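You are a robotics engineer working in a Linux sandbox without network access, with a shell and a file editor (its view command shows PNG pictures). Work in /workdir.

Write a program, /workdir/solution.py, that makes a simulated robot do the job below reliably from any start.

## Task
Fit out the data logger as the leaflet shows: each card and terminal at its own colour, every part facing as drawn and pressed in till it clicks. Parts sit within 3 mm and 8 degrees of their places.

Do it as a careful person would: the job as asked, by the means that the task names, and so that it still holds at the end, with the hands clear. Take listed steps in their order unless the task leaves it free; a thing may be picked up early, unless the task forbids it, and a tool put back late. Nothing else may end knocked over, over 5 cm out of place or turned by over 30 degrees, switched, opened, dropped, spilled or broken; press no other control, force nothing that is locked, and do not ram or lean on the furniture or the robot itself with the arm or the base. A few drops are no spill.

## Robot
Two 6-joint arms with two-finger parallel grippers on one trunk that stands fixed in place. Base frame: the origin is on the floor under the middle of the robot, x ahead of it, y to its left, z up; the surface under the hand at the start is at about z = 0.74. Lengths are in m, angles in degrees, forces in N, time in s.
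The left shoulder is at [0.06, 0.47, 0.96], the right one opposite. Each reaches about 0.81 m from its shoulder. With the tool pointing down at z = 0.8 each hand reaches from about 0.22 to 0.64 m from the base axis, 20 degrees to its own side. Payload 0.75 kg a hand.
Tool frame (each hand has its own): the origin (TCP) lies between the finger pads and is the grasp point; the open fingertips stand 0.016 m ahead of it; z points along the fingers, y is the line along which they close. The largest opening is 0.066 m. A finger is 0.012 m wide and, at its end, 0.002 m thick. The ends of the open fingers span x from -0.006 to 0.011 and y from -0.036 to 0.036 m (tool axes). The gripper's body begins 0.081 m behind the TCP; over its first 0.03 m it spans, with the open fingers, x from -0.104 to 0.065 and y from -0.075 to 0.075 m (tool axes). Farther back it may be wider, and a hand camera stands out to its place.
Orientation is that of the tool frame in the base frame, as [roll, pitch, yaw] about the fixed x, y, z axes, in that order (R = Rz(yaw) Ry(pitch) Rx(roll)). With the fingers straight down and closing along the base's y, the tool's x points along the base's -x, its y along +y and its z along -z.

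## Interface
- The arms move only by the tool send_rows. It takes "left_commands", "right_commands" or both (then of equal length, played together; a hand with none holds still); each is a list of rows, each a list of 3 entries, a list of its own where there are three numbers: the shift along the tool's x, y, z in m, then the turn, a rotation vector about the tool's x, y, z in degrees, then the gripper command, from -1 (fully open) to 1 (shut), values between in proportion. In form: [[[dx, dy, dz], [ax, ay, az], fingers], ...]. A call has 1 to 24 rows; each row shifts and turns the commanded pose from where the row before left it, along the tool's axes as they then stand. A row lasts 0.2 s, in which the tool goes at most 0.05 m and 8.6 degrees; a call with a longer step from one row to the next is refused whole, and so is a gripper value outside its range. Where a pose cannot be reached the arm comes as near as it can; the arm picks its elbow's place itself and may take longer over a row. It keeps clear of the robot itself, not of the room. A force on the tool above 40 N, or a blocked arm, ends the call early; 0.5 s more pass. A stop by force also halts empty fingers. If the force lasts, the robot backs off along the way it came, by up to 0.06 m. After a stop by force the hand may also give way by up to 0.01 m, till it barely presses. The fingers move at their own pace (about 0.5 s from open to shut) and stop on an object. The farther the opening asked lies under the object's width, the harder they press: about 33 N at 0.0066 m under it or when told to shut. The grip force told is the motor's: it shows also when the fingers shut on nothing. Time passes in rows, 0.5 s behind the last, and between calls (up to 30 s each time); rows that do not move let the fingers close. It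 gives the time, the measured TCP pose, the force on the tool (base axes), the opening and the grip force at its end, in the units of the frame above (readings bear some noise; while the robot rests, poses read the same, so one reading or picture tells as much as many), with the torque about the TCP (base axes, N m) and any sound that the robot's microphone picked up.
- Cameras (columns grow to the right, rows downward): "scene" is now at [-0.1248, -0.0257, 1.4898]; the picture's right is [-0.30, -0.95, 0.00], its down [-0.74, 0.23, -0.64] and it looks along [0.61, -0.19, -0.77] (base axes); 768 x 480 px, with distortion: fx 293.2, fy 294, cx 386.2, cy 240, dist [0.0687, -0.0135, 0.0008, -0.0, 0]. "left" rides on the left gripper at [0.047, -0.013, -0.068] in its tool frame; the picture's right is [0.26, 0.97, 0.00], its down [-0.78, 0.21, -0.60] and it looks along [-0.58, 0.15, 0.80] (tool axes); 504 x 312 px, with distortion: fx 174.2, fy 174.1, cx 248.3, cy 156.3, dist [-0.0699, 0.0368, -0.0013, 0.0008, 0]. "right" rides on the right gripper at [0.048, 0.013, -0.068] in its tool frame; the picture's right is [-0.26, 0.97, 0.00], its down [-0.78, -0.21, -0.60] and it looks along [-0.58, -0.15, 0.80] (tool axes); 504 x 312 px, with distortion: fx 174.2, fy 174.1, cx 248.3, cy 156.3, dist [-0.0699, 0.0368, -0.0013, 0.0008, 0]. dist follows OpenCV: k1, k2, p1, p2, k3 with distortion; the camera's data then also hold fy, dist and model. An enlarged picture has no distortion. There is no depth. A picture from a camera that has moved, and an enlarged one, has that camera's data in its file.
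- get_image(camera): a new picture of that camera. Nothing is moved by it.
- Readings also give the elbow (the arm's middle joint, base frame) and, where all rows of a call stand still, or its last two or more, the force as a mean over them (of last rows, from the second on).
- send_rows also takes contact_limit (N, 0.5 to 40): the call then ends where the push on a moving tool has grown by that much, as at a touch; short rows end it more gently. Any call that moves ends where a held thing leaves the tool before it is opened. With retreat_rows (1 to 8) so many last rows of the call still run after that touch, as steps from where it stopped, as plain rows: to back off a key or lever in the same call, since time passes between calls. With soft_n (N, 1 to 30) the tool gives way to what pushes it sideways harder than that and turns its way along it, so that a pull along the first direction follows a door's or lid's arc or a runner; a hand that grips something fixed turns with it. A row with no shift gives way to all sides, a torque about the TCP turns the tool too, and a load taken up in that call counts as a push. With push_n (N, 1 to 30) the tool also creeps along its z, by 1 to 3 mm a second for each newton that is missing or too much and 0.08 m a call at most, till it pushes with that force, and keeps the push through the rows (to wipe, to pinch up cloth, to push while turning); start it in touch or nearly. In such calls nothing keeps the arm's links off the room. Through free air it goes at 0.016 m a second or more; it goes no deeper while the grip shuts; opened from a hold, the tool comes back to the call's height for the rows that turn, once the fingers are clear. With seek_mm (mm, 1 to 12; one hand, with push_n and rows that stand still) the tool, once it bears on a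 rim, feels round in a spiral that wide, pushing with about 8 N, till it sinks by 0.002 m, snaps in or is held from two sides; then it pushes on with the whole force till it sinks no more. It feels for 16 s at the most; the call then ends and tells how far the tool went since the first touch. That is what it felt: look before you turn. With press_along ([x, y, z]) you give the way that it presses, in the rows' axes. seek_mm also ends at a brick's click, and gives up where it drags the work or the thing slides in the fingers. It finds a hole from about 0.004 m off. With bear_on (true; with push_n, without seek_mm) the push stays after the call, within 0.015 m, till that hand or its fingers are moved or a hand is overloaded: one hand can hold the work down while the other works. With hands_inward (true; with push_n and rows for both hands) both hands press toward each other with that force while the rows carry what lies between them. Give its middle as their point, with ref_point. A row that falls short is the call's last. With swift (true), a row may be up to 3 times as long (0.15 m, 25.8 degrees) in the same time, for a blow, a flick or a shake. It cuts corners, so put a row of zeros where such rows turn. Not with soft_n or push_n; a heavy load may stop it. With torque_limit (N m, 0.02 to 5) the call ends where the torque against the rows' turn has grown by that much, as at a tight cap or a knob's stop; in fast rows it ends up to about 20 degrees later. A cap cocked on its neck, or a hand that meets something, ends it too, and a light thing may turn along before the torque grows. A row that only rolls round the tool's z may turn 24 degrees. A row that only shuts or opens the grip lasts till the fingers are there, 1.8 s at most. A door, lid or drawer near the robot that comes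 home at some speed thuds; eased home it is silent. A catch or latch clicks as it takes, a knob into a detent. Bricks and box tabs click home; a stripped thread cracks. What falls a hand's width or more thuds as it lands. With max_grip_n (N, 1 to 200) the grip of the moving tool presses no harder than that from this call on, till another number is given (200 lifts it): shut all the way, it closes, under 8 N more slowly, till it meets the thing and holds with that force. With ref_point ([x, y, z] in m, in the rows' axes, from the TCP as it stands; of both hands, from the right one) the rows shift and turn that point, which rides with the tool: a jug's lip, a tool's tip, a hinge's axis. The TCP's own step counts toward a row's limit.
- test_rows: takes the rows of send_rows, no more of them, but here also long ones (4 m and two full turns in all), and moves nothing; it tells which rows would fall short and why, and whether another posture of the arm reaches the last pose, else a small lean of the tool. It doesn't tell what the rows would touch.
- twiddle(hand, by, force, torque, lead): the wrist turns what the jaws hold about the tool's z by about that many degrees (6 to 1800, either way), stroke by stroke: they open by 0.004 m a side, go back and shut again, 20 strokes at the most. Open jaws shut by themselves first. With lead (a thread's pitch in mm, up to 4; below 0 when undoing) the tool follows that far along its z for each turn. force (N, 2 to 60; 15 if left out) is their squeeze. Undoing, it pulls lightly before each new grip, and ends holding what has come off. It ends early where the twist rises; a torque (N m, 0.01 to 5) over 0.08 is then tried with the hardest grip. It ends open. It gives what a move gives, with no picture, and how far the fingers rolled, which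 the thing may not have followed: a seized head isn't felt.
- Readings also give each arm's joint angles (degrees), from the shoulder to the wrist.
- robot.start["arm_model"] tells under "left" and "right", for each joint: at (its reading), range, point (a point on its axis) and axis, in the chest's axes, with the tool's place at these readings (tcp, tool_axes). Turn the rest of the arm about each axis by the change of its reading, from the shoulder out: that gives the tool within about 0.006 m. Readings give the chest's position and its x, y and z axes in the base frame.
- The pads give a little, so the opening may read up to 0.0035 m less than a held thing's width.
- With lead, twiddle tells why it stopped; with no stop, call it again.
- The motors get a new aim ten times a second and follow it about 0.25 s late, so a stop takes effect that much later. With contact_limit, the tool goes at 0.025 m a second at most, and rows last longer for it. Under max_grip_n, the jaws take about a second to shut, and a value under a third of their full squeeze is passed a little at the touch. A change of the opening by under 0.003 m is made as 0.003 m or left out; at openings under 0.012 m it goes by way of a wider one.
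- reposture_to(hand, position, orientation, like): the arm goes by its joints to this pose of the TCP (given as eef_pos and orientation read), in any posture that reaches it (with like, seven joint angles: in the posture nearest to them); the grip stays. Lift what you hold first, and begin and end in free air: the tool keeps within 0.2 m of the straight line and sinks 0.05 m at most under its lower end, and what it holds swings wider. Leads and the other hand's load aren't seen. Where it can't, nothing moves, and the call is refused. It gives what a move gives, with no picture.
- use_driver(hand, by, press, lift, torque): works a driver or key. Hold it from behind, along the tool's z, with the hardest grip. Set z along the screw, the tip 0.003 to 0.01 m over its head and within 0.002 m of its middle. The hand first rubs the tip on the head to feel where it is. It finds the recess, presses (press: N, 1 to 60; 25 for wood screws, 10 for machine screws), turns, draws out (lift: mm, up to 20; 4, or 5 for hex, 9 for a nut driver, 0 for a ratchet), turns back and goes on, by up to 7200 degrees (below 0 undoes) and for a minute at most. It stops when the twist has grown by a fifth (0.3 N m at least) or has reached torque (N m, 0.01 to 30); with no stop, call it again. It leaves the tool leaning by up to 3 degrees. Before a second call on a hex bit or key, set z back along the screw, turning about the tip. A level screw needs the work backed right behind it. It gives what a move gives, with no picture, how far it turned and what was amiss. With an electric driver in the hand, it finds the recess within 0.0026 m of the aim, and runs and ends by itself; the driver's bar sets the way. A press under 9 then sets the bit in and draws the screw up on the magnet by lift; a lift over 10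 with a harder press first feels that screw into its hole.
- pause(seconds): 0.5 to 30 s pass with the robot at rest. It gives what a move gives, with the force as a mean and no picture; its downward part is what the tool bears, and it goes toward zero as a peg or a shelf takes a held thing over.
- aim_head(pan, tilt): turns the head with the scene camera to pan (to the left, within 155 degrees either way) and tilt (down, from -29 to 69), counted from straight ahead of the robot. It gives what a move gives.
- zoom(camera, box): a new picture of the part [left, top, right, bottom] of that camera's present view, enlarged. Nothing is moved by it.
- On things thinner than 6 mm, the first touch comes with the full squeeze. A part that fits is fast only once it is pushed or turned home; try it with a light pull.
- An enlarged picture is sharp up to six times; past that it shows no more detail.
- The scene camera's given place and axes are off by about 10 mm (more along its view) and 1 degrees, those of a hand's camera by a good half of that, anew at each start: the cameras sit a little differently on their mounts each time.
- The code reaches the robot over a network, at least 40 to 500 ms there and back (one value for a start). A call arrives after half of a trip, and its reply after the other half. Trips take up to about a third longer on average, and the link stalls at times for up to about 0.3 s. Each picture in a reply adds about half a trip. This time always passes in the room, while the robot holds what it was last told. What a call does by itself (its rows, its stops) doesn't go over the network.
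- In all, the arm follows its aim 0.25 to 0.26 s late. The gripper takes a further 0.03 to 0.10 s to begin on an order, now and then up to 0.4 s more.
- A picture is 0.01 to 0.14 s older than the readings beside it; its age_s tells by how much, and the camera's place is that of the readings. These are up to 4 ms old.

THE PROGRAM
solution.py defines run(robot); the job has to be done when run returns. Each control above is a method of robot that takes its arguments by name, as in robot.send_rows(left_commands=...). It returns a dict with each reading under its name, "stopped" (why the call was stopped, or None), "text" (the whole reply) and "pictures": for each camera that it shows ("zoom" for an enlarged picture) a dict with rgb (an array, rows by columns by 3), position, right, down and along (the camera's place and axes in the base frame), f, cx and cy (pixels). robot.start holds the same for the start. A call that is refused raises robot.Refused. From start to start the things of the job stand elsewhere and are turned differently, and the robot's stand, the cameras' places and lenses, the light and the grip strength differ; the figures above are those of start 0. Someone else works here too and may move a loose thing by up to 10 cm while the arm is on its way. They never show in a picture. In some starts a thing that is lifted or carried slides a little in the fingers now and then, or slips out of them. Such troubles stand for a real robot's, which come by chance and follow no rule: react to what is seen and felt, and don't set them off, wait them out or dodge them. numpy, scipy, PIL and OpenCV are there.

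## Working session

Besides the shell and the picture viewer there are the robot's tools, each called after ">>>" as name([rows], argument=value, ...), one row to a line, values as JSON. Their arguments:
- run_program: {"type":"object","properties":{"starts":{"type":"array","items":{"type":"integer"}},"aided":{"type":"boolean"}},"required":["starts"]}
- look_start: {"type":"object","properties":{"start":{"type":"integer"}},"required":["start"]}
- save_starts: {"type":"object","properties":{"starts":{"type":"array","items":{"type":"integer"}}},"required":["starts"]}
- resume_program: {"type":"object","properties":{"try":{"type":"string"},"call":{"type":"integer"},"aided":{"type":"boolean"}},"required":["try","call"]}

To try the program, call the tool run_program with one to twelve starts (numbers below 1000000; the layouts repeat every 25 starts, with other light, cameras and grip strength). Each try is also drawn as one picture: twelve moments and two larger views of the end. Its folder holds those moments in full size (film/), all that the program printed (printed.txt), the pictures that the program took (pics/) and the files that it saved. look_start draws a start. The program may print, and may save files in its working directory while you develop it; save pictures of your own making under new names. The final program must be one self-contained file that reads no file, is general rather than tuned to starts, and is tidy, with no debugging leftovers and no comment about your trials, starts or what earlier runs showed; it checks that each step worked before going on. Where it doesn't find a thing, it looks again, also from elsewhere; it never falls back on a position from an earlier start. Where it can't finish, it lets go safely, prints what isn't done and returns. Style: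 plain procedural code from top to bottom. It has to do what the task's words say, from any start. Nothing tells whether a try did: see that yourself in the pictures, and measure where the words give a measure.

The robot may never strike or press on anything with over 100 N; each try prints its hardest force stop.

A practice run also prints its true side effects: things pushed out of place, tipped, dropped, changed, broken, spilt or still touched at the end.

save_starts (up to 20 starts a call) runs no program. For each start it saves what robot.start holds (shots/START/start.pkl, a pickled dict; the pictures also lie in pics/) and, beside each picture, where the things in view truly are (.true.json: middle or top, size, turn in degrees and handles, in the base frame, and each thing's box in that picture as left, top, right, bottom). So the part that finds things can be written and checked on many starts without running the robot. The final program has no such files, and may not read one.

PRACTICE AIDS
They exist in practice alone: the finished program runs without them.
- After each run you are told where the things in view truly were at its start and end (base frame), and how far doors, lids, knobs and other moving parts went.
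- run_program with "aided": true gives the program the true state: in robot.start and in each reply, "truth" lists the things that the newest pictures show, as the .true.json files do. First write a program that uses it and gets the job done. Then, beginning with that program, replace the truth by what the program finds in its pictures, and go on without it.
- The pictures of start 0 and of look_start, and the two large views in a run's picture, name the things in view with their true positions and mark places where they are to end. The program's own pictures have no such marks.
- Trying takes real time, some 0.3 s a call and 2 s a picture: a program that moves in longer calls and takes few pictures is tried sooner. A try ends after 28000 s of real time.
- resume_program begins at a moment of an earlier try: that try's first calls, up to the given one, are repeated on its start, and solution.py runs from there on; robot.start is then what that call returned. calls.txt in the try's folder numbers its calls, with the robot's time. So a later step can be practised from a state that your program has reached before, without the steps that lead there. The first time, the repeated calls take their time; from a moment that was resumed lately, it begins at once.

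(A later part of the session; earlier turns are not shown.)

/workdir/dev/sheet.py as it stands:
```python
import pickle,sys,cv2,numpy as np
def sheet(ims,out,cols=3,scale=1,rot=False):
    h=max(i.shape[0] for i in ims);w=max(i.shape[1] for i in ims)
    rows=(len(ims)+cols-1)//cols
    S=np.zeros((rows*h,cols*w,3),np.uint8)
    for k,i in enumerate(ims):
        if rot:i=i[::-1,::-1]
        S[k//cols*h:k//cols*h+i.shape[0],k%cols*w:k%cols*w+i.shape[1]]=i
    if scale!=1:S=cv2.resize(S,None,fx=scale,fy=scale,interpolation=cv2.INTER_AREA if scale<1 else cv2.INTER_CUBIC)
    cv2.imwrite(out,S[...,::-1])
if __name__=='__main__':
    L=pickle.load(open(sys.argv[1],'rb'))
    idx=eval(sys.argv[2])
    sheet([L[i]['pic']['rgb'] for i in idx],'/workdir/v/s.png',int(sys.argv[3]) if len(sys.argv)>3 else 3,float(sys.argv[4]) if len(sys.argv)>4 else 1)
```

View /workdir/v/s.png

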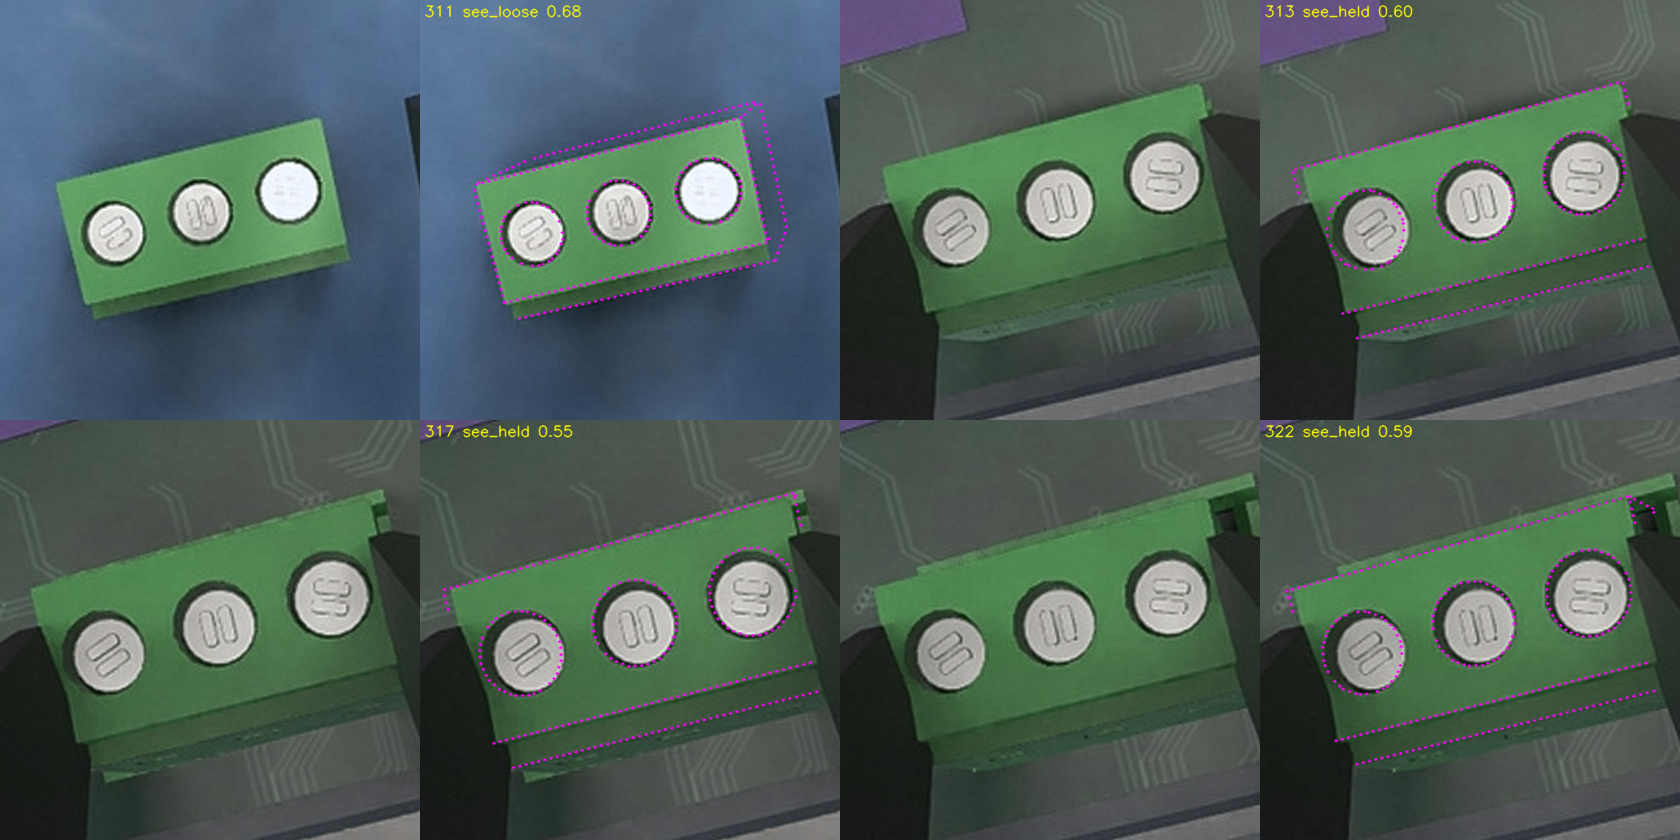

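```bash
cd /workdir; cat > dev/pk.py <<'E'
import re,glob,sys
for f in sorted(glob.glob('/workdir/runs/%03d_*/printed.txt'%int(sys.argv[1]))):
    print(f.split('/')[-2]); st=None
    for l in open(f):
        l=re.sub(r'\[ +','[',re.sub(r' +',' ',l)).replace(' ]',']')
        if ' plan ' in l: name=l.split('plan ')[1][:9]; home='home' in l
        if 'x up' in l: up=l.split('x up')[1].strip()
        if ' seen ' in l: seen=l.split('seen ')[1].strip(); idx=re.findall(r'\[(\d+)\]',l)[0]
        if 'gripped' in l: st=1; held=None
        if st and ' held ' in l:
            sc=float(l.split()[-1])
            if held is None or sc>held[1]+.04: held=(l.split('held ')[1].strip(),sc)
        if st and 'misfit' in l:
            st=None; x=[float(v) for v in re.findall(r'\[([^\]]*)\]',held[0])[0].split()]
            if max(abs(x[0]),abs(x[2]))>float(sys.argv[2]) or abs(x[4])>3: print('  ',idx,name,'H' if home else '-',up,'seen',seen,'held',held[0])
E
python3 dev/pk.py 27 2.2; grep -c gripped runs/027*/printed.txt
```

```text
027_start2
   490 card reta H -0.74 seen [0.9 5.2 0.4 0.1 4.7 0.] [0.6] 0.6 held [0.2 -0.1 4. -1.4 -1.2 1.7] 0.74
   561 three way - 0.57 seen [-1.7 -1.9 -1.2 0.4 0.3 1.4] [0.78] 0.69 held [3.7 0.1 2.6 -0.1 1.9 -1.] 0.63
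   570 three way H 0.4 seen [0.6 1.5 0.2 -0.4 1.1 -0.4] [0.56 0.81 0.7 0.45 0.19] 0.79 held [1.9 -0.5 -1.6 1.9 4. 0.6] 0.5
   662 four way  H 0.42 seen [-3.6 -3. -0.6 -1.2 -1.8 0.3] [0.55 0.68 0.57 0.44 0.26] 0.71 held [2.4 0.7 -1.6 -2.4 0.6 -1.6] 0.54
   724 four way  H -0.42 seen [-4.1 1. 6.9 5.4 4.2 -0.2] [0.63 0.63 0.59 0.53 0.3] 0.67 held [0.1 0.1 -1.6 0.5 -6.3 -0.3] 0.57
027_start3
   91 radio mod - 0.6 seen [1. -1.3 1. 0. -1.8 0.8] [0.76] 0.59 held [0.4 -0.2 2. 1.8 -4. -7.1] 0.69
   197 two way t - -0.66 seen [-2.8 -2. -2. -0.3 0.2 0.4] [0.73] 0.5 held [-2.7 0.2 2.4 1.2 -2.5 -1.3] 0.6
   204 two way t H 0.51 seen [-0.5 0.2 -0.7 -0.2 -0.1 -0.5] [0.64 0.87 0.73 0.47 0.5] 0.85 held [1.4 -0.5 0.1 2.2 4.8 0.6] 0.62
   227 three way H 0.42 seen [0.9 4.8 1.7 -0.6 -2.8 0.1] [0.65 0.83 0.83 0.43 0.37] 0.81 held [1. 0.9 -2.6 -4.4 1.8 -2.5] 0.63
   248 four way  - 0.67 seen [-2.7 2.3 -1.8 -3.2 2.2 0.1] [0.61 0.68 0.38 0.52 0.55] 0.71 held [4.6 0.2 3.3 -0.8 6. 1.6] 0.7
   260 four way  H 0.23 seen [0.5 3.3 -5.5 1.2 0.1 -0.1] [0.62 0.75 0.71 0.49 0.35] 0.65 held [2.1 0.1 -6. -0. 0.1 -0.2] 0.54
027_start4
   243 two way t H 0.33 seen [-1.1 0.2 -1.4 0.4 -0.4 -0.1] [0.62 0.6 0.6 0.51 0.51] 0.58 held [0.3 -0.5 0.6 2.4 8.2 1.] 0.53
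   351 three way H 0.41 seen [-0.4 -0.1 -1.9 -0.3 -0. -0.7] [0.49 0.64 0.85 0.52 0.33] 0.83 held [1.3 -0.7 -3.3 2.7 2.3 1.4] 0.54
027_start5
   260 card reta - -0.6 seen [-3.6 -0.8 -6.6 -2.3 0.1 -0.7] [0.82] 0.77 held [-0.5 -0. -3.5 0.9 -18.6 0.6] 0.84
027_start6
   166 radio mod - 0.0 seen [-0.2 0.1 -0.4 -1.1 -0.4 -0.2] [0.66] 0.7 held [0.6 -0. 4.9 0.1 2.1 0.2] 0.64
   173 radio mod H -0.66 seen [-1.3 -0.6 1.4 1.2 0.2 0.1] [0.7] 0.74 held [-0.8 0. 2.9 -0.1 0.3 0.2] 0.65
   231 three way - 0.59 seen [-0.1 0.2 0.2 0.6 0.9 -0.] [0.78] 0.72 held [2.7 0.1 1.9 0.4 -0.5 -1.4] 0.62
   239 three way H 0.39 seen [2.4 0.6 -2.8 -0.3 -0.2 -0.] [0.56 0.74 0.8 0.42 0.22] 0.77 held [2.5 -0.8 -3.6 2.8 5.3 1.5] 0.54
   305 three way H -0.39 seen [0.1 -0.9 2.6 -3.5 1.4 -0.2] [0.61 0.63 0.55 0.32 0.37] 0.65 held [2.3 -0. 1.5 0.4 2.7 -0.1] 0.61
   321 four way  - 0.01 seen [-1.8 -0.1 1.3 0.1 1.8 0.3] [0.67] 0.55 held [0.1 0.4 3.4 -1.2 -0.1 -0.6] 0.65
027_start8
   105 input car - 0.81 seen [-1. -0.6 2. -1.2 0.6 -0.5] [0.72] 0.73 held [-2.5 -0.2 2.1 0.1 -0.7 0.3] 0.66
   129 processor H 0.75 seen [-0.8 0.2 1.7 -0.2 0.3 0.] [0.73] 0.72 held [-5.1 -0.2 3.1 0.4 -16.8 -0.2] 0.66
   147 power car H 0.67 seen [-1. -0.1 1.1 0.2 0.1 0.1] [0.69] 0.72 held [-1. 0. 0.2 -1.1 -3.7 -0.2] 0.66
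   188 radio mod H -0.67 seen [-0.3 -2.9 -2.6 1.1 -0.7 -0.1] [0.71] 0.75 held [-1.2 0. 0.7 -0.1 -3.5 -0.5] 0.65
   209 two way t - -0.67 seen [1.5 -1.3 2.4 -0.6 0.4 -0.2] [0.76] 0.61 held [-5.5 0.1 6.2 0.1 1.1 -0.2] 0.62
   311 three way H 0.41 seen [1.5 0.1 3.8 5.8 -3.5 0.2] [0.67] 0.36 held [-3.4 0.3 7.1 -0.4 -3.5 -0.3] 0.67
   403 four way  H 0.2 seen [-1.8 -3.4 -7.9 -0.9 1.3 0.9] [0.57 0.68 0.65 0.42 0.32] 0.55 held [1.4 0.1 -5.1 0.5 -0.3 0.1] 0.52
runs/027_start2/printed.txt:18
runs/027_start3/printed.txt:16
runs/027_start4/printed.txt:17
runs/027_start5/printed.txt:8
runs/027_start6/printed.txt:16
runs/027_start8/printed.txt:17
```

```bash
cd /workdir; awk '/== processor/{f=1} f' runs/027_start2/printed.txt | grep -v "scores\|^    s\|^    f\|travel\|bearings\|glid\|chassis al" | head -n 75 | sed 's/  */ /g' | cut -c1-130
```

```text
== processor card
-- call 240 cpu 58
 found processor card 0.76 [540.3 276.7 795.9] [-0. -0. 0.] True inf
 plan processor card 4.0 1.2 (0, 0) home
 left tips [-18. 0. 62.] closing [ 0. -1. 0.] along [ 0.5 0. -0.86] [ 0.5 0.01 -0.87] x up 0.5
 [112] seen [ 0.2 1. 3. -0.1 0.1 0.1] [0.71] 0.74
 at grip [ 0. -0.8 -0.1] [0.7 1.5 0.2]
 gripped 12.9 of 14
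 slid 28.0 of 27.7 effort 0.3 [ 3. -1.1 -2.9] [ 0.8 -1. ]
 [114] [115] held [-1.7 -0.6 0. 0.6 -1.3 0.2] 0.65
 misfit [ 0.9 56. ] [-0.1 0.3 0.2]
 [117] held [ 0.2 -0.1 -0.9 0. -0.4 -0.1] 0.67
 misfit [ 1.1 32.4] [0.1 1. 0.2]
 [119] [120] held [-0.2 -0.4 -0.8 1.5 -3.4 1.2] 0.62
 misfit [ 3.4 18.2] [ 2.5 4.1 -0.2]
 slid 10.7 of 11.0 effort 2.5 [ 4. -5.1 -2.2] [ 0.3 -1. ]
 [122] held [ 0.1 -0.1 -0.7 -0.7 -0.2 -0.3] 0.62
 misfit [ 6.1 32.3] [ 2.2 4.6 -0.2]
 [124] held [ 0. -0.1 -0.5 -0.1 -0.2 0. ] 0.64
 misfit [ 3.4 28.6] [ 1.4 3.5 -0. ]
 [126] [127] held [-0.4 -0. -0.1 0.5 -2.2 -0.6] 0.64
 misfit [ 2.6 24.8] [0.5 2.5 0.7]
 slid 4.3 of 2.7 effort 0.4 [ 7.4 -9.7 -0.8] [ 1.3 -2. ]
 [129] held [-0.1 -0. 0.1 -0.2 -0.5 0.1] 0.65
 misfit [ 4. 31.3] [0.7 3.1 0.6]
 [131] held [-0. -0.1 -0.2 0.1 -0.2 0.2] 0.64
 misfit [ 4.1 32. ] [0.9 3.2 0.5]
 [133] held [-0.1 0. 0.2 0.1 -0.1 0.2] 0.62
 misfit [ 4. 32.5] [1. 3.2 0.4]
 [135] [136] held [ 0.5 0. 0.3 0.7 3.3 -0.6] 0.61
 misfit [ 2.3 22. ] [ 0.4 -2.7 0.7]
 slid 10.4 of 5.6 effort 0 [ 7.7 -9.5 -1.6] [ 3.4 -1.8]
 [138] held [-0. 0.3 0.4 -0.6 0.3 -0.4] 0.63
 misfit [ 5.5 36.3] [-0.3 -3.3 0.9]
 [140] held [ 0.1 -0.1 -0.2 -0.1 0.1 0. ] 0.62
 misfit [ 1.1 33.9] [-0.5 -0.4 0.1]
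 [142] [143] held [ 0.6 -0.2 -0.6 0.1 2.5 0.4] 0.61
 misfit [ 2.3 22.9] [ 0.6 -2.2 -0.1]
 slid 9.6 of 5.0 effort 0 [ 9.1 -10.2 -1.4] [ 3.8 -0.6]
 [145] held [-0.2 -0.1 0.4 0.4 -0.8 0.9] 0.59
 [146] [147] held [-0.3 -0. 0.7 0.4 -0.9 0.9] 0.59
 misfit [ 3.6 37.6] [ 1.5 -1.5 -0.3]
 [149] [150] held [ 0.7 -0.2 -0.4 1.4 3.5 -0.5] 0.58
 [151] [152] held [ 0.7 -0.2 -0.3 1.4 3.6 -0.6] 0.57
 misfit [ 2.3 21.6] [ 1.2 -2.8 1.5]
 slid 5.8 of 6.1 effort 2.7 [ 1.9 -4.1 -1.9] [-0. -2.6]
 [154] [155] held [-0.1 0.7 1.6 -1.7 1.6 -0.6] 0.6
 misfit [ 5.7 32.2] [-0.2 -4.3 1.2]
 [157] held [-0. 0.1 -0.6 -0.3 -1.1 -0.1] 0.67
 misfit [ 4.7 52.5] [-0. 1.9 0.2]
 [159] held [-0. 0. -0.2 -0. -0.2 0. ] 0.68
 misfit [ 0.9 30.9] [-0.1 0.7 -0.3]
 [161] [162] held [ 0.6 -0. 0.1 0.6 4.4 -0.1] 0.67
 misfit [ 3.3 11.8] [ 0.2 -4.4 0.6]
 sunk to [ 4.1 11. ] [-15.4 7.5 16. ]
-- call 518 cpu 72
 [163] jig moved [ 1.6 -1.3 0. 0. 0. 0. ] 0.57
 found processor card 0.72 [540.4 271.8 808.6] [ 1. -6. 3.] True inf
 plan processor card 4.0 1.5 (0, 0) home
 left tips [-18. 0. 62.] closing [0. 1. 0.] along [ 0.67 0.05 -0.74] [ 0.59 0.01 -0.81] x up -0.67
 [167] seen [ 1.1 0.5 -1.4 -0.2 0.2 0.1] [0.64] 0.67
 at grip [-2.2 0.2 -1.7] [1. 2. 0.7]
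 gripped 12.9 of 14
 slid 27.0 of 27.7 effort 0.4 [ 2.1 -1.2 -3.5] [-0.6 -1.3]
 [169] held [ 0.5 -0.1 0.6 0.2 0.3 0.3] 0.54
 [170] [171] held [-0.2 0.4 3.2 0.4 1.8 0.1] 0.56
 misfit [ 2.9 55.1] [-0.5 0.1 -0.5]
 [173] [174] held [ 0. 0.4 -0.3 -1.9 -1.1 -1.7] 0.53
 [175] [176] held [-0.2 0.4 -0.1 -2.1 -4.5 -0.7] 0.53
 misfit [ 4.2 32.2] [ 1. -0.7 2.8]
 [178] held [-0.2 0.1 0.3 -0.1 -0.8 0.1] 0.52
 [179] held [ 0.1 0. -0.4 -0. 0.3 -0.3] 0.53
 misfit [ 1.7 30.3] [ 1.1 -0.9 1.7]
 [181] held [-0.2 0. 0. 0.4 -0.5 -0.7] 0.54
 [182] [183] held [-0.1 -0.1 -0.4 0.2 -1.6 -0.4] 0.54
```

```bash
cd /workdir; for s in 4 6; do awk '/== card ret/{f=1} /== radio/{f=0} f' runs/027_start$s/printed.txt | awk '/plan.*home/{n++} n==1' | grep -v "scores\|^    sink\|^    slide\|travel\|chassis al" | awk '/^    feel/{l=$0;next} {if(l)print l; l=""; print}' | head -n 48 | sed 's/  */ /g' | cut -c1-120; done
```

```text
 plan card retainer 8.6 1.8 (0, 0) home
 left tips [ 0. -40. 5.] closing [-1. 0. 0.] along [ 0.02 -0.81 -0.59] [ 0. -0.81 -0.59] x up -0.81
 [169] bearings left [ 6.2 1.6 -4.2 0.3 -1.4 1. ] 0.61 prior [4.2 4.2 4.3 1. 1. 1. ]
 [170] seen [-0.8 0.8 0.5 0.1 1. 0.1] [0.76] 0.73
 at grip [-0.4 0.5 -0.3] [-0.4 -0.6 0.4]
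 gripped 12.9 of 14
 glid 30 [ 0.8 -1.1 30.3] [-0.2 -0.4 -0.1] 117.0
 [171] bearings left [-1.9 0.7 2.4 0.1 0.9 -0. ] 0.58 prior [3. 3.9 4.4 0.7 0.9 0.7]
 [172] held [ 0.2 0. 1. 0. -0.5 -0.2] 0.69
 misfit [ 3.2 31.6] [-0.1 -1.3 -0.3]
 [173] bearings left [-0.5 -0.4 -0.9 0.3 -0.1 -0.1] 0.58 prior [0.6 0.6 0.8 0.3 0.3 0.3]
 [174] held [-0.1 0. 0.1 0.1 -0. -0.1] 0.72
 misfit [ 0.7 16.3] [-0.1 0.4 -0.3]
 feel [1.2 1.7] [0.8 0.3 2.1] [-0.3 0.1 0.3] [3.3 0.2 7.6] [ 0.5 -0.1 -0.1 -0.1 -0.2 -0. ]
 [175] bearings left [ 0. -0.5 -0.2 0.7 -0.2 0. ] 0.59 prior [0.9 0.9 1.4 0.3 0.4 0.3]
 [176] held [-0. -0. -0. 0. 0.2 -0. ] 0.7
 misfit [0.9 6.2] [-0.6 0.3 0.2]
 slid 2.7 of 3.7 effort 2.4 [ 0.5 0.2 -2.1] [ 0.2 -1.4]
 glid 10 [-1.1 0.7 2.4] [ 0.3 0.2 -0. ] 44.0
 [177] bearings left [-0. -0.4 0.4 0.5 -0. -0.1] 0.57 prior [0.6 0.7 0.8 0.3 0.3 0.3]
 [178] held [ 0. -0. -0.1 -0.1 -0. 0.1] 0.75
 misfit [ 1.1 10. ] [-0. 0. -0.2]
 feel [0.9 1.4] [0.5 0.3 1.9] [ 0.4 0.1 -0.3] [4.8 1.2 9.8] [ 0.4 0. -0. -0.3 -0.2 -0.6]
 [179] bearings left [ 0. -0. -0.2 0.4 0. -0.1] 0.59 prior [0.8 0.8 1.1 0.3 0.3 0.3]
 [180] held [-0.1 -0. -0.1 0.1 -0.8 -0.2] 0.72
 misfit [0.7 6.6] [-0.5 0.2 -0.2]
 slid 2.9 of 3.1 effort 2.2 [ 7.9 -3.9 -1.9] [ 0. -1.6]
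 glid 10 [-1. 1.3 0.4] [ 0.5 0.5 -0.1] 41.0
 [181] bearings left [-0.1 -0.5 0.5 0.3 -0.1 -0.1] 0.57 prior [0.7 0.7 0.9 0.3 0.3 0.3]
 [182] held [-0. 0. -0. -0.1 -0.1 0. ] 0.75
 misfit [0.9 9.5] [ 0.5 0.2 -0.6]
 feel [1. 1.3] [-0. 0.1 1.5] [ 0.1 0.3 -0.7] [-2.7 5. 10.8] [ 0. 0. -0.2 -0.4 -0.7 -0.1]
 [183] bearings left [ 0.2 -0.5 -0.4 0.4 -0.1 -0.1] 0.6 prior [0.9 0.9 1.3 0.3 0.3 0.3]
 [184] held [-0.1 -0. -0.1 -0.1 -0.3 -0.1] 0.73
 misfit [1. 6.4] [-0.2 0.3 -0.6]
 slid 4.5 of 3.6 effort 0.2 [ 6.6 -2.7 -1.9] [ 0.6 -1. ]
 glid 10 [-1.3 1.1 -1.1] [ 0.6 0.5 -0. ] 40.0
 [185] bearings left [-0.5 -0.5 0.4 0.6 -0. -0.1] 0.6 prior [0.6 0.7 0.8 0.3 0.3 0.3]
 [186] held [ 0. 0. -0. 0.1 -0.1 -0.1] 0.74
 misfit [1.8 8.5] [ 0.5 0.6 -0.8]
 slid 4.8 of 2.4 effort 0 [ 8.7 -4.3 -2.8] [ 0.8 -1.7]
 glid 10 [-1.4 1.4 -0.9] [ 0.6 0.5 -0.1] 40.0
 [187] bearings left [ 0.1 -0.3 0.3 0.3 -0.2 -0.1] 0.56 prior [0.6 0.7 0.8 0.3 0.3 0.3]
 [188] held [-0. -0. 0. -0.1 -0. 0.2] 0.76
 misfit [3.7 9.1] [ 1.5 0.4 -0.9]
 slid 6.7 of 1.6 effort 0 [ 2. -1.1 -1.5] [ 3.1 -0.9]
 glid 10 [-1.3 1.4 0.5] [ 0.6 0.6 -0.2] 39.0
 [189] bearings left [-0.1 -0.5 0.1 0.5 -0. -0.2] 0.55 prior [0.7 0.7 0.9 0.3 0.3 0.3]
 plan card retainer 6.8 1.9 (0, 0) home
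 left tips [ 0. 40. 5.] closing [ 1. 0. -0.] along [ 0. -0.81 -0.59] [ 0.01 -0.81 -0.59] x up -0.81
 [134] seen [ 5.9 2.6 -2.6 -0.1 -1.9 0.6] [0.58] 0.64
 at grip [0.5 0.1 0.3] [0.3 0.1 0.1]
 gripped 13.0 of 14
 glid 30 [ 0.6 -0.1 27.2] [ 0.2 -0.1 -0.1] 104.0
 [135] bearings left [ 2.3 6. 3.6 -0.9 -1.8 0.3] 0.6 prior [3.7 3.4 5.6 0.9 1.1 0.9]
 [136] held [ 0.3 -0.1 0.2 0.4 -0.5 0.1] 0.69
 misfit [ 6.3 31.3] [ 0.5 1.5 -0.9]
 [137] bearings left [-0.4 -0.1 -3.1 0.4 0.3 -0.3] 0.54 prior [0.7 0.7 1. 0.3 0.3 0.3]
 [138] held [-0.1 -0. 0.1 0.1 -0.1 0.1] 0.67
 misfit [3.2 9.9] [ 0.5 1.3 -0.5]
 feel [1.4 1.3] [1.2 0.6 1.5] [-0.2 -0.2 -0. ] [ 2.2 3.5 11.5] [ 1.1 -0.2 0. -0.7 -0.4 -0.1]
 [139] bearings left [ 0.8 -0.1 -0.6 0.1 0.4 0. ] 0.53 prior [0.8 0.8 1.1 0.3 0.3 0.3]
 [140] held [-0.1 -0. -0.1 0. -0.3 -0.2] 0.68
 misfit [1.6 5.7] [-0.7 -0.2 0.2]
 slid 5.7 of 3.8 effort 0 [-4. 1.8 -2.7] [ 1.7 -0.5]
 glid 10 [-2.1 1.5 -1.3] [ 0.7 0.7 -0.1] 46.0
 [141] bearings left [-0.5 0.1 0.1 -0. 0.1 0.2] 0.53 prior [0.7 0.7 0.9 0.3 0.3 0.3]
 [142] held [ 0. 0. -0.1 -0.1 -0.1 -0. ] 0.71
 misfit [2.9 9.6] [ 0.2 -0.2 -0.3]
 feel [0.8 2.5] [0.4 0. 2.5] [ 0. 0.3 -0.3] [-5.3 3.6 9.8] [ 0. 0.2 0.1 -0.1 -0.2 -0.5]
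 [143] bearings left [ 0.5 0.5 -0.2 -0.1 0.2 0.1] 0.53 prior [0.9 0.9 1.3 0.3 0.3 0.3]
 [144] held [-0.2 0. -0.1 -0.2 -0.7 0.1] 0.67
 misfit [0.2 6.6] [-0.6 0.1 0. ]
 slid 2.6 of 3.5 effort 2.6 [ 7.7 -4.6 -2.1] [ 0.2 -0.2]
 glid 10 [-1. 2. 0.9] [ 0.4 0.9 -0. ] 44.0
 [145] bearings left [-0.4 0.2 -0.1 -0. 0.2 0. ] 0.54 prior [0.6 0.7 0.8 0.3 0.3 0.3]
 [146] held [ 0. 0. -0. 0. 0.1 -0. ] 0.7
 misfit [2.6 8.4] [ 0.3 0.8 -0.3]
 slid 3.5 of 2.3 effort 1.4 [ 5.7 -3.3 -2.3] [ 0.7 -0.5]
 glid 10 [-0.9 0.6 2.1] [ 0.3 0.5 -0. ] 42.0
 [147] bearings left [ 0.2 0.1 0.2 -0.1 0.2 0.2] 0.53 prior [0.6 0.7 0.8 0.3 0.3 0.3]
 [148] held [-0. -0. -0. 0.1 -0.1 0.1] 0.69
 misfit [ 4.2 12.6] [ 1.2 0.9 -0.7]
 [149] bearings left [ 0. 0.1 -0.6 -0. 0.1 0.1] 0.54 prior [0.5 0.6 0.5 0.3 0.3 0.3]
 [150] held [-0. -0. -0. 0. -0.1 0. ] 0.69
 misfit [ 4.2 13.2] [ 1.1 1. -0.8]
 [151] bearings left [ 0. -0.1 -0.7 -0. 0.1 -0. ] 0.56 prior [0.5 0.6 0.5 0.3 0.3 0.3]
 [152] held [-0. 0. 0.1 -0. 0. 0. ] 0.71
 misfit [ 4.1 13.6] [ 1.2 0.9 -0.7]
 [153] bearings left [ 0. 0. -0.6 0. 0.2 0. ] 0.56 prior [0.5 0.6 0.5 0.3 0.2 0.3]
 [154] held [ 0. 0. -0. -0. 0. 0.] 0.71
 misfit [ 4. 14.1] [ 1.3 0.8 -0.8]
 feel [ 2.7 -1.9] [-0.8 2.4 -1.2] [ 0.6 0.4 -0.4] [ 6. -2.9 2. ] [-0.1 -1.3 0.6 0.1 -0.4 -0.2]
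 [155] bearings left [0.5 0.3 1.2 0.1 0.2 0.2] 0.51 prior [1.1 1. 1.6 0.3 0.4 0.4]
 [156] [157] held [-0.5 0.1 -0.2 -0.1 -3.3 0.1] 0.66
 misfit [2.6 0.8] [-2.9 0.3 -0.4]
```

```bash
cd /workdir/dev; awk '/== three way/{f=1} f' ../runs/027_start8/printed.txt | awk '/plan.*home/{n++} n==2' | grep "held\|seen" | head -4 | cut -c1-100; grep -h glid ../runs/027*/printed.txt | sed 's/[][]/ /g' | python3 -c "
import sys,numpy as np
np.set_printoptions(precision=1,suppress=True)
R=np.array([[float(x) for x in l.split()[1:]] for l in sys.stdin])
for lo,hi in ((30,45),(45,52),(52,60),(60,70),(70,85),(85,105),(105,150)):
  for a,b in ((0,20),(20,60)):
    s=R[(R[:,7]>=lo)&(R[:,7]<hi)&(R[:,0]>a)&(R[:,0]<=b)]
    if len(s): print(lo,hi,(a,b),len(s),'short',np.percentile(s[:,0]-s[:,3],[10,50,90]),'lat',np.percentile(np.hypot(s[:,1],s[:,2]),[50,90]))
"; cat show.py
```

```text
 [364]  seen [-0.6 -1.4  0.9 -0.8  0.4  0.5] [0.66] 0.53
 [366]  held [-0.   0.   0.7  0.5 -0.1  0. ] 0.71
 [368]  held [ 0.   0.  -0.  -0.3  0.  -0. ] 0.71
 [370]  held [-0.1  0.   0.1 -0.4 -0.3 -0.2] 0.7
30 45 (0, 20) 23 short [ 5.2  9.  10.8] lat [1.5 2.2]
30 45 (20, 60) 18 short [ 8.4  9.6 11.8] lat [1.6 2.9]
45 52 (0, 20) 17 short [ 6.   8.8 10.5] lat [2.1 2.7]
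45 52 (20, 60) 18 short [ 5.8  8.3 11. ] lat [1.4 2.7]
52 60 (0, 20) 9 short [6.5 7.6 8.8] lat [2.4 2.9]
52 60 (20, 60) 26 short [6.8 8.1 9.7] lat [2.1 2.9]
60 70 (0, 20) 20 short [5.2 6.9 8.8] lat [1.9 2.8]
60 70 (20, 60) 25 short [4.7 6.2 8. ] lat [1.9 2.7]
70 85 (0, 20) 1 short [6.2 6.2 6.2] lat [1.6 1.6]
70 85 (20, 60) 20 short [2.7 4.  6.4] lat [1.3 2.3]
85 105 (0, 20) 17 short [2.5 3.4 4.5] lat [1.3 1.8]
85 105 (20, 60) 24 short [0.8 1.7 3. ] lat [1.1 1.7]
105 150 (0, 20) 7 short [1.  1.8 2.8] lat [1.  1.3]
105 150 (20, 60) 27 short [-2.8 -0.5  1. ] lat [1.8 3.2]
import pickle,sys,glob,cv2,numpy as np
from sheet import sheet
def load(run):
    r,_,s=str(run).partition(':')
    d=pickle.load(open(sorted(glob.glob(f'/workdir/runs/{int(r):03d}_start{s or "*"}/log.pkl'))[0],'rb'))
    for v in d['VIEWS'].values():v['rgb']=cv2.imdecode(v['rgb'],1)
    return d
def tile(d,i,scale=1.0,first=False):
    l=d['LOG'][i];out=[]
    for v in l['views']:
        im=d['VIEWS'][v['id']]['rgb'];s=scale*504/im.shape[1]*1.3
        im=cv2.resize(im,None,fx=s,fy=s,interpolation=cv2.INTER_CUBIC)
        for key,col in(('uv0',(0,255,255)),('uv',(255,0,255)))[0 if first else 1:]:
            for u,w in (v[key]+.5)*s-.5:cv2.circle(im,(int(u*16),int(w*16)),10,col,-1,cv2.LINE_AA,4)
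        cv2.putText(im,f"{i} {l['by']} {l['r']['score']:.2f}",(4,16),0,.5,(255,255,0),1,cv2.LINE_AA);out.append(im)
    return out
if __name__=='__main__':
    d=load(sys.argv[1]);idx=eval(sys.argv[2]);cols=int(sys.argv[3]) if len(sys.argv)>3 else 3
    sheet(sum((tile(d,i,float(sys.argv[4]) if len(sys.argv)>4 else 1,len(sys.argv)>5) for i in idx),[]),'/workdir/v/s.png',cols)
```

```bash
cd /workdir/src; wc -l *.py; cat build.sh; cat a_shapes.py b_things.py
```

```text
  153 a_shapes.py
  134 b_things.py
  199 c_vision.py
  282 d_arms.py
   67 dbg.py
  173 e_see.py
  220 e_seek.py
  204 f_plan.py
  299 g_job.py
   18 t0.py
   59 t1.py
   55 t2.py
   40 t3.py
   51 t4.py
 1954 total
#!/bin/bash
# build.sh [job file]: dev build;  build.sh final: tidy build;  build.sh resume RUNDIR CALL
cd /workdir/src
cat [a-f]_*.py > ../dev/lib.py
if [ "$1" = final ]; then cat [a-g]_*.py | grep -v '#D$' > ../solution.py
elif [ "$1" = resume ]; then cat [a-g]_*.py dbg.py > ../solution.py
python3 -c "
import pickle,base64
print('RESUME =',repr(($3,base64.b64encode(pickle.load(open('/workdir/runs/$2/log.pkl','rb'))['MARKS'][$3]).decode())))" >> ../solution.py
else cat [a-f]_*.py ${1:-g_job.py} dbg.py > ../solution.py; fi
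python3 -c "import ast;ast.parse(open('/workdir/solution.py').read())"
python3 ../dev/undef.py
"""Fits out the data logger: four cards, the retainer, the radio and three terminals.

Every thing is known by its shape and is found by laying that shape's edges on the cameras' pictures. A planner
chooses the hand and the grip, and sets a part down on the way where no single grip serves. Lengths are in mm,
angles in degrees, poses are 4 x 4 matrices in the base frame.
"""
from itertools import product

import cv2
import numpy as np
from numpy.linalg import inv, norm
from scipy.spatial import cKDTree
from scipy.spatial.transform import Rotation

RANDOM = np.random.default_rng(0)


# ---------------------------------------------------------------- poses

def pose(R=np.eye(3), p=(0, 0, 0)):
    T = np.tile(np.eye(4), np.shape(R)[:-2] + (1, 1))
    T[..., :3, :3] = R
    T[..., :3, 3] = p
    return T


def shift(x=0.0, y=0.0, z=0.0):
    return pose(p=(x, y, z))


def spin(axis, angle):
    """A turn, or many, about one coordinate axis."""
    a = np.radians(angle)
    i, j = (axis + 1) % 3, (axis + 2) % 3
    T = np.tile(np.eye(4), np.shape(a) + (1, 1))
    T[..., i, i] = T[..., j, j] = np.cos(a)
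    T[..., j, i], T[..., i, j] = np.sin(a), -np.sin(a)
    return T


def turn_of(T):
    return Rotation.from_matrix(T[..., :3, :3]).as_rotvec(degrees=True)


def nudged(T, x, pivot):
    """T shifted by x[:3] and turned by x[3:] about the pivot, for one x or many."""
    R = Rotation.from_rotvec(x[..., 3:], degrees=True).as_matrix()
    return pose(R, pivot + x[..., :3] - R @ pivot) @ T


def apply(T, P):
    P = np.asarray(P, float)
    moved_points = P @ np.swapaxes(T[..., :3, :3], -1, -2)
    return moved_points + (T[..., None, :3, 3] if T.ndim > 2 and P.ndim > 1 else T[..., :3, 3])


def unit(v):
    return v / np.maximum(norm(v, axis=-1, keepdims=True), 1e-12)


def first_of(row):
    return row[0]


def doubt(sizes, axes=np.eye(4)):
    """The covariance of a shift and a turn that are uncertain by these sizes along the given axes."""
    R = np.kron(np.eye(2), axes[:3, :3])
    return R @ np.diag(np.square(sizes)) @ R.T


# ---------------------------------------------------------------- shapes

def ring(x0, x1, y0, y1, z, r=0.0):
    """A rectangle at height z, anticlockwise, with corners of radius r."""
    if r == 0:
        return np.array([[x1, y1, z], [x0, y1, z], [x0, y0, z], [x1, y0, z]], float)
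    corners = [(x1 - r, y1 - r), (x0 + r, y1 - r), (x0 + r, y0 + r), (x1 - r, y0 + r)]
    return np.array([[x + r * np.cos(a), y + r * np.sin(a), z] for k, (x, y) in enumerate(corners)
                     for a in np.radians(90 * k + np.arange(0, 91, 30))])


def circle(x, y, z, r):
    a = np.radians(np.arange(0, 360, 22.5))
    return np.c_[x + r * np.cos(a), y + r * np.sin(a), np.full(len(a), z)]


def loft(*rings):
    """A convex solid through rings of equally many corners, given from the bottom up."""
    V = np.array(rings, float)
    W = np.roll(V, -1, 1)
    side = unit(np.cross(W[1:] - V[:-1], V[1:] - W[:-1]))
    caps = unit(np.cross(V, W).sum(1)[[0, -1]]) * [[-1], [1]]
    n = V.shape[1]
    around = np.concatenate([np.tile(caps[0], (1, n, 1)), side, np.tile(caps[1], (1, n, 1))])
    edges = np.concatenate([np.stack([V, W, around[:-1], around[1:]], 2).reshape(-1, 4, 3),
                            np.stack([V[:-1], V[1:], np.roll(side, 1, 1), side], 2).reshape(-1, 4, 3)])
    normals = np.r_[side.reshape(-1, 3), caps]
    corners = V.reshape(-1, 3)
    return dict(edges=edges, sharp=(edges[:, 2] * edges[:, 3]).sum(1) < 0.8, corners=corners,
                planes=np.c_[normals, -(normals @ corners.T).max(1)])


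def box(x0, x1, y0, y1, z0, z1, r=0.0):
    return loft(ring(x0, x1, y0, y1, z0, r), ring(x0, x1, y0, y1, z1, r))


def rod(x, y, r, z0, z1):
    return loft(circle(x, y, z0, r), circle(x, y, z1, r))


def pebble(x0, x1, y0, y1, z0, z1, r):
    """A box with all its edges rounded."""
    steps = [(r - r * np.sin(a), r - r * np.cos(a)) for a in np.radians([10, 37, 63, 90])]
    levels = [(z0 + dz, e) for e, dz in steps] + [(z1 - dz, e) for e, dz in steps[::-1]]
    return loft(*[ring(x0 + e, x1 - e, y0 + e, y1 - e, z, r - e) for z, e in levels])


def line(points, normal=(0, 0, 1)):
    """A line through the points that is seen from the side of the normal and hides nothing."""
    V = np.array(points, float)
    n = np.tile(normal, (len(V) - 1, 1))
    return dict(edges=np.stack([V[:-1], V[1:], n, n], 1), sharp=np.ones(len(n), bool), corners=V, planes=None)


def mark(outline):
    """An outline drawn on a top face. Its short normal keeps it out of grazing views."""
    return line(np.r_[outline, outline[:1]], (0, 0, 0.1))


def moved(shapes, T):
    out = []
    for s in shapes:
        edges = s['edges'] @ T[:3, :3].T
        edges[:, :2] += T[:3, 3]
        planes = None if s['planes'] is None else s['planes'] @ inv(T)
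        out.append(dict(s, edges=edges, corners=apply(T, s['corners']), planes=planes))
    return out


def wall(x0, x1, y0, y1, z0, z1, cut_x, cut_y):
    """A box whose top is bevelled at x1 and at y0."""
    return loft(ring(x0, x1, y0, y1, z0), ring(x0, x1, y0, y1, z1 - cut_x - cut_y),
                ring(x0, x1 - cut_x, y0 + cut_y, y1, z1))


def pocket(x, y, hx, hy, thick, z0, z1, lead, cheek=None):
    """Walls with a lead-in round an opening of half sizes hx, hy; with cheek, the long sides are only stubs."""
    spans = [(-hx, hx)] if cheek is None else [(-hx, cheek - hx), (hx - cheek, hx)]
    walls = [wall(-hx - thick, -hx, -hy - thick, hy + thick, z0, z1, lead, 0)]
    walls += [wall(a, b, hy, hy + thick, z0, z1, 0, lead) for a, b in spans]
    return moved(walls + moved(walls, spin(2, 180)), shift(x, y))


# ---------------------------------------------------------------- the things of the job
# The chassis' frame has its origin on the jig under the middle of the chassis, x to the rear and y to the left.

TABLE = 740.0
JIG = 8.0
BOARD = 21.6
TIP = np.array([2.6, 0, 16])  # the middle of the fingertips in the tool's frame
PADS = np.array([2.6, 0, 9])  # where the fingers bear on what they hold
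SLOTS = {'power card': 62, 'processor card': 34, 'input card': 6, 'memory card': -22}
RACK = (142, 182, 222, 262)
SOCKETS = {'two way terminal': (2, 62), 'three way terminal': (3, 18), 'four way terminal': (4, -34)}
# The logarithms of red and of blue against green, beside those of the grey jig.
TINTS = {'table': (-0.27, 0.23), 'power card': (0.95, 0), 'processor card': (0.23, 0.65), 'input card': (-0.68, -0.38),
         'memory card': (0.2, -1.1), 'card retainer': (0.02, -0.04), 'radio module': (-0.52, 0.5),
         'two way terminal': (0.6, -0.75), 'three way terminal': (-0.57, -0.54), 'four way terminal': (0, -0.02)}


def fixture_shapes():
    """The jig with its rack, and the empty chassis on it."""
    shapes = [box(-128, 111.5, -300, 300, -JIG, 0, 10), box(-68, 68, -100, 100, 0, 20, 5),
              box(-65, 65, -96.5, 96.5, 20, BOARD, 4), box(-47, -37, -81, -71, BOARD, 23)]
    rim = [box(-72.5, -69.5, -104.4, 104.4, 0, 4.2), box(-69.5, 69.5, -104.4, -101.4, 0, 4.2)]
    shapes += rim + moved(rim, spin(2, 180))
    shapes += [mark(circle(x, y, BOARD, 2.4)) for x in (-59, 59) for y in (-91, 91)]
    for y in SLOTS.values():
        shapes += [box(-29, -21, y - 8, y + 8, BOARD, 22.6)] + pocket(30, y, 15.5, 1.3, 3, BOARD, 28.6, 1.2)
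        shapes += pocket(20, y, 35.25, 1.3, 4, BOARD, 51.7, 2, 4.75)
    for y in RACK:
        shapes += pocket(0, y, 35.25, 1.3, 4, 0, 22, 2, 4.75)
    for y in (86, -46):
        shapes += [rod(44, y, 5, BOARD, 82.1), loft(circle(44, y, 82.1, 2.5), circle(44, y, 88.3, 2.5),
                                                    circle(44, y, 89.3, 1.5))]
    for ways, y in SOCKETS.values():
        shapes += pocket(-50, y, 6.4, 3.75 * ways + 0.4, 2, BOARD, 29.3, 1)
    return shapes + pocket(28, -76, 15.4, 10.4, 2, BOARD, 26.8, 1)


def grips_across(axis, width, points, cost=0.0):
    """Tool poses in a part's frame that close along one of its axes with the fingertips at one of the points."""
    across = (spin(2, 90), np.eye(4), spin(0, 90))[axis]
    return [(shift(*p) @ across @ spin(1, angle) @ spin(2, flip) @ shift(*-TIP), width, cost)
            for p in points for angle in range(0, 360, 6) for flip in (0, 180)]


def resting(shapes, middle, up):
    """The pose in which a part lies on the plane z = 0 with that side up and its middle over the origin."""
    T = pose(Rotation.align_vectors([[0, 0, 1]], [unit(np.array(up, float))])[0].as_matrix()) @ shift(*-middle)
    return shift(z=-min(apply(T, s['corners'])[:, 2].min() for s in shapes)) @ T


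def make_part(name, shapes, middle, homes, depth, grips, ups, presses, catch=(0, 0, -1000)):
    """The first of the shapes has the part's colour. homes: where it may end. depth: how far it goes in. ups: the
    sides that can lie up. presses: where a finger presses it home. catch: where a push must aim not to wedge it.
    rough: the shapes by which it is looked for. twins: the turns that leave those the same, and that only its holes
    tell apart."""
    middle = np.array(middle, float)
    return dict(name=name, shapes=shapes, middle=middle, homes=homes, depth=depth, presses=presses, catch=catch,
                grips=np.array([g[0] for g in grips]), widths=np.array([g[1] for g in grips]),
                costs=np.array([g[2] for g in grips]), rests=[resting(shapes, middle, up) for up in ups],
                corners=np.concatenate([s['corners'] for s in shapes] + [[middle]]), rough=shapes, twins=[np.eye(4)],
                T=None, lodged=False, done=False, votes=[], margin=np.inf)


def make_card(name):
    shapes = [pebble(-28, 4, -7, 7, 56, 74, 2), box(-35, 35, -0.8, 0.8, 5.4, 60), box(-5, 25, -0.8, 0.8, 0, 5.4),
              mark(ring(-25.5, 1.5, -4, 4, 74.1))]
    grips = [grip for grip in grips_across(1, 14, [(-1, 0, 62)]) if grip[0][0, 2] > 0.1]
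    grips += grips_across(1, 14, [(-8, 0, 62)], 0.4) + grips_across(1, 14, [(-18, 0, 62)], 1.5)
    grips += grips_across(0, 32, [(-12, 0, 66)], 3.0)
    return make_part(name, shapes, (-4, 0, 48), [shift(20, SLOTS[name], BOARD)], 24.7, grips,
                     [(0, 1, 0.1), (0, -1, 0.1)], [(-3, 0, 74)], (10, 0, 5))


def make_retainer():
    holes = [mark(circle(0, y, 10, 2.7)) for y in (-66, 66)]
    shapes = [box(-7, 7, -73, 73, 0, 10, 3)] + holes + moved(holes, shift(z=10) @ spin(1, 180))
    turns = [np.eye(4)] + [shift(z=5) @ spin(axis, 180) @ shift(z=-5) for axis in range(3)]
    grips = sum((grips_across(0, 14, [(0, y, 5)], (y / 45) ** 2) for y in (-66, -54, -40, -20, 0, 20, 40, 54, 66)), [])
    return make_part('card retainer', shapes, (0, 0, 5), [shift(44, 20, 82.1) @ T for T in turns], 7.2, grips,
                     [(0, 0, 1), (1, 0, 0)], [(0, 0, 10), (0, -50, 10), (0, 50, 10)])


def make_radio():
    antenna = loft(circle(11, 0, 24.2, 2.9), circle(11, 0, 25.7, 3.9), circle(11, 0, 47, 3.9), circle(11, 0, 48.5, 2.9))
    shapes = [pebble(-18, 18, -12, 12, 7.3, 19.4, 2), box(-15, 15, -10, 10, 0, 7.3), box(-14, 4, -9, 9, 19.4, 20.4),
              rod(11, 0, 2.9, 19.4, 24.2), antenna]
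    grips = grips_across(0, 36, [(0, 0, 12.5)]) + grips_across(1, 24, [(0, 0, 12.5)])
    grips += grips_across(2, 20.4, [(-6, 0, 10.2)], 1.0)
    grips += [(shift(11, 0, z) @ spin(2, a) @ G, width, cost) for z in (35, 43) for a in range(0, 180, 10)
              for G, width, cost in grips_across(0, 8, [(0, 0, 0)], 5.0) if G[2, 2] < -0.3]
    return make_part('radio module', shapes, (0, 0, 12), [shift(28, -76, BOARD)], 5.2, grips,
                     [(0, 0, 1), (0, 1, 0), (0, -1, 0), (1, 0, 0), (-1, 0, 0)], [(-4, 0, 20.4)])


def make_terminal(name):
    ways, y = SOCKETS[name]
    w = 3.75 * ways
    shapes = [loft(ring(-5.3, 5.3, 0.7 - w, w - 0.7, 0), ring(-6, 6, -w, w, 0.7), ring(-6, 6, -w, w, 20)),
              box(-4, 6, -w, w, 20, 23)]
    for s in shapes:
        real = (s['edges'][:, :2, 2] != 20).any(1) | (s['edges'][:, :2, 0] < 0).all(1)
        s.update(edges=s['edges'][real], sharp=s['sharp'][real])
    holes = []
    for place in 7.5 * np.arange(ways) - w + 3.75:
        holes += [mark(circle(1, place, 23, 2.65))] + moved([mark(ring(10.8, 14.1, place - 1.5, place + 1.5, 6))], spin(1, -90))
    grips = grips_across(1, 2 * w, [(0, 0, 14)]) + grips_across(0, 12, [(0, 0, 14)], 0.5)
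    grips += grips_across(2, 23, [(0.5, 0, 11.5)], 0.5)
    part = make_part(name, shapes + holes, (0, 0, 11.5), [shift(-50, y, BOARD)], 7.7, grips,
                     [(0, 0, 1), (1, 0, 0), (0, 1, 0)], [(1, 0, 23)])
    turns = [spin(0, a) @ spin(2, b) for a in range(0, 360, 90 if ways == 3 else 180) for b in (0, 180)]
    return dict(part, rough=[box(-6, 6, -w, w, 0, 23)], holes=holes, twins=shift(z=11.5) @ turns @ shift(z=-11.5))


FIXTURE = fixture_shapes()
PARTS = [make_card(name) for name in reversed(SLOTS)] + [make_retainer(), make_radio()]
PARTS += [make_terminal(name) for name in SOCKETS]
CARD_PLACES = np.array([shift(y=y) for y in RACK] + [shift(20, y, BOARD + 6) for y in SLOTS.values()])  # unclicked
WORLD = {'chassis': None, 'scene': np.eye(4), 'clicks': 0}


def standing_shapes(but=None):
    """In the chassis' frame: the fixture and those parts that stand in it."""
    shapes = list(FIXTURE)
    for part in PARTS:
        if part is not but and part['lodged']:
            shapes += moved(part['shapes'], inv(WORLD['chassis']) @ part['T'])
    return shapes


def loose_shapes(but=None):
    return [s for part in PARTS if part is not but and part['T'] is not None and not part['lodged']
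            for s in moved(part['shapes'], part['T'])]
```

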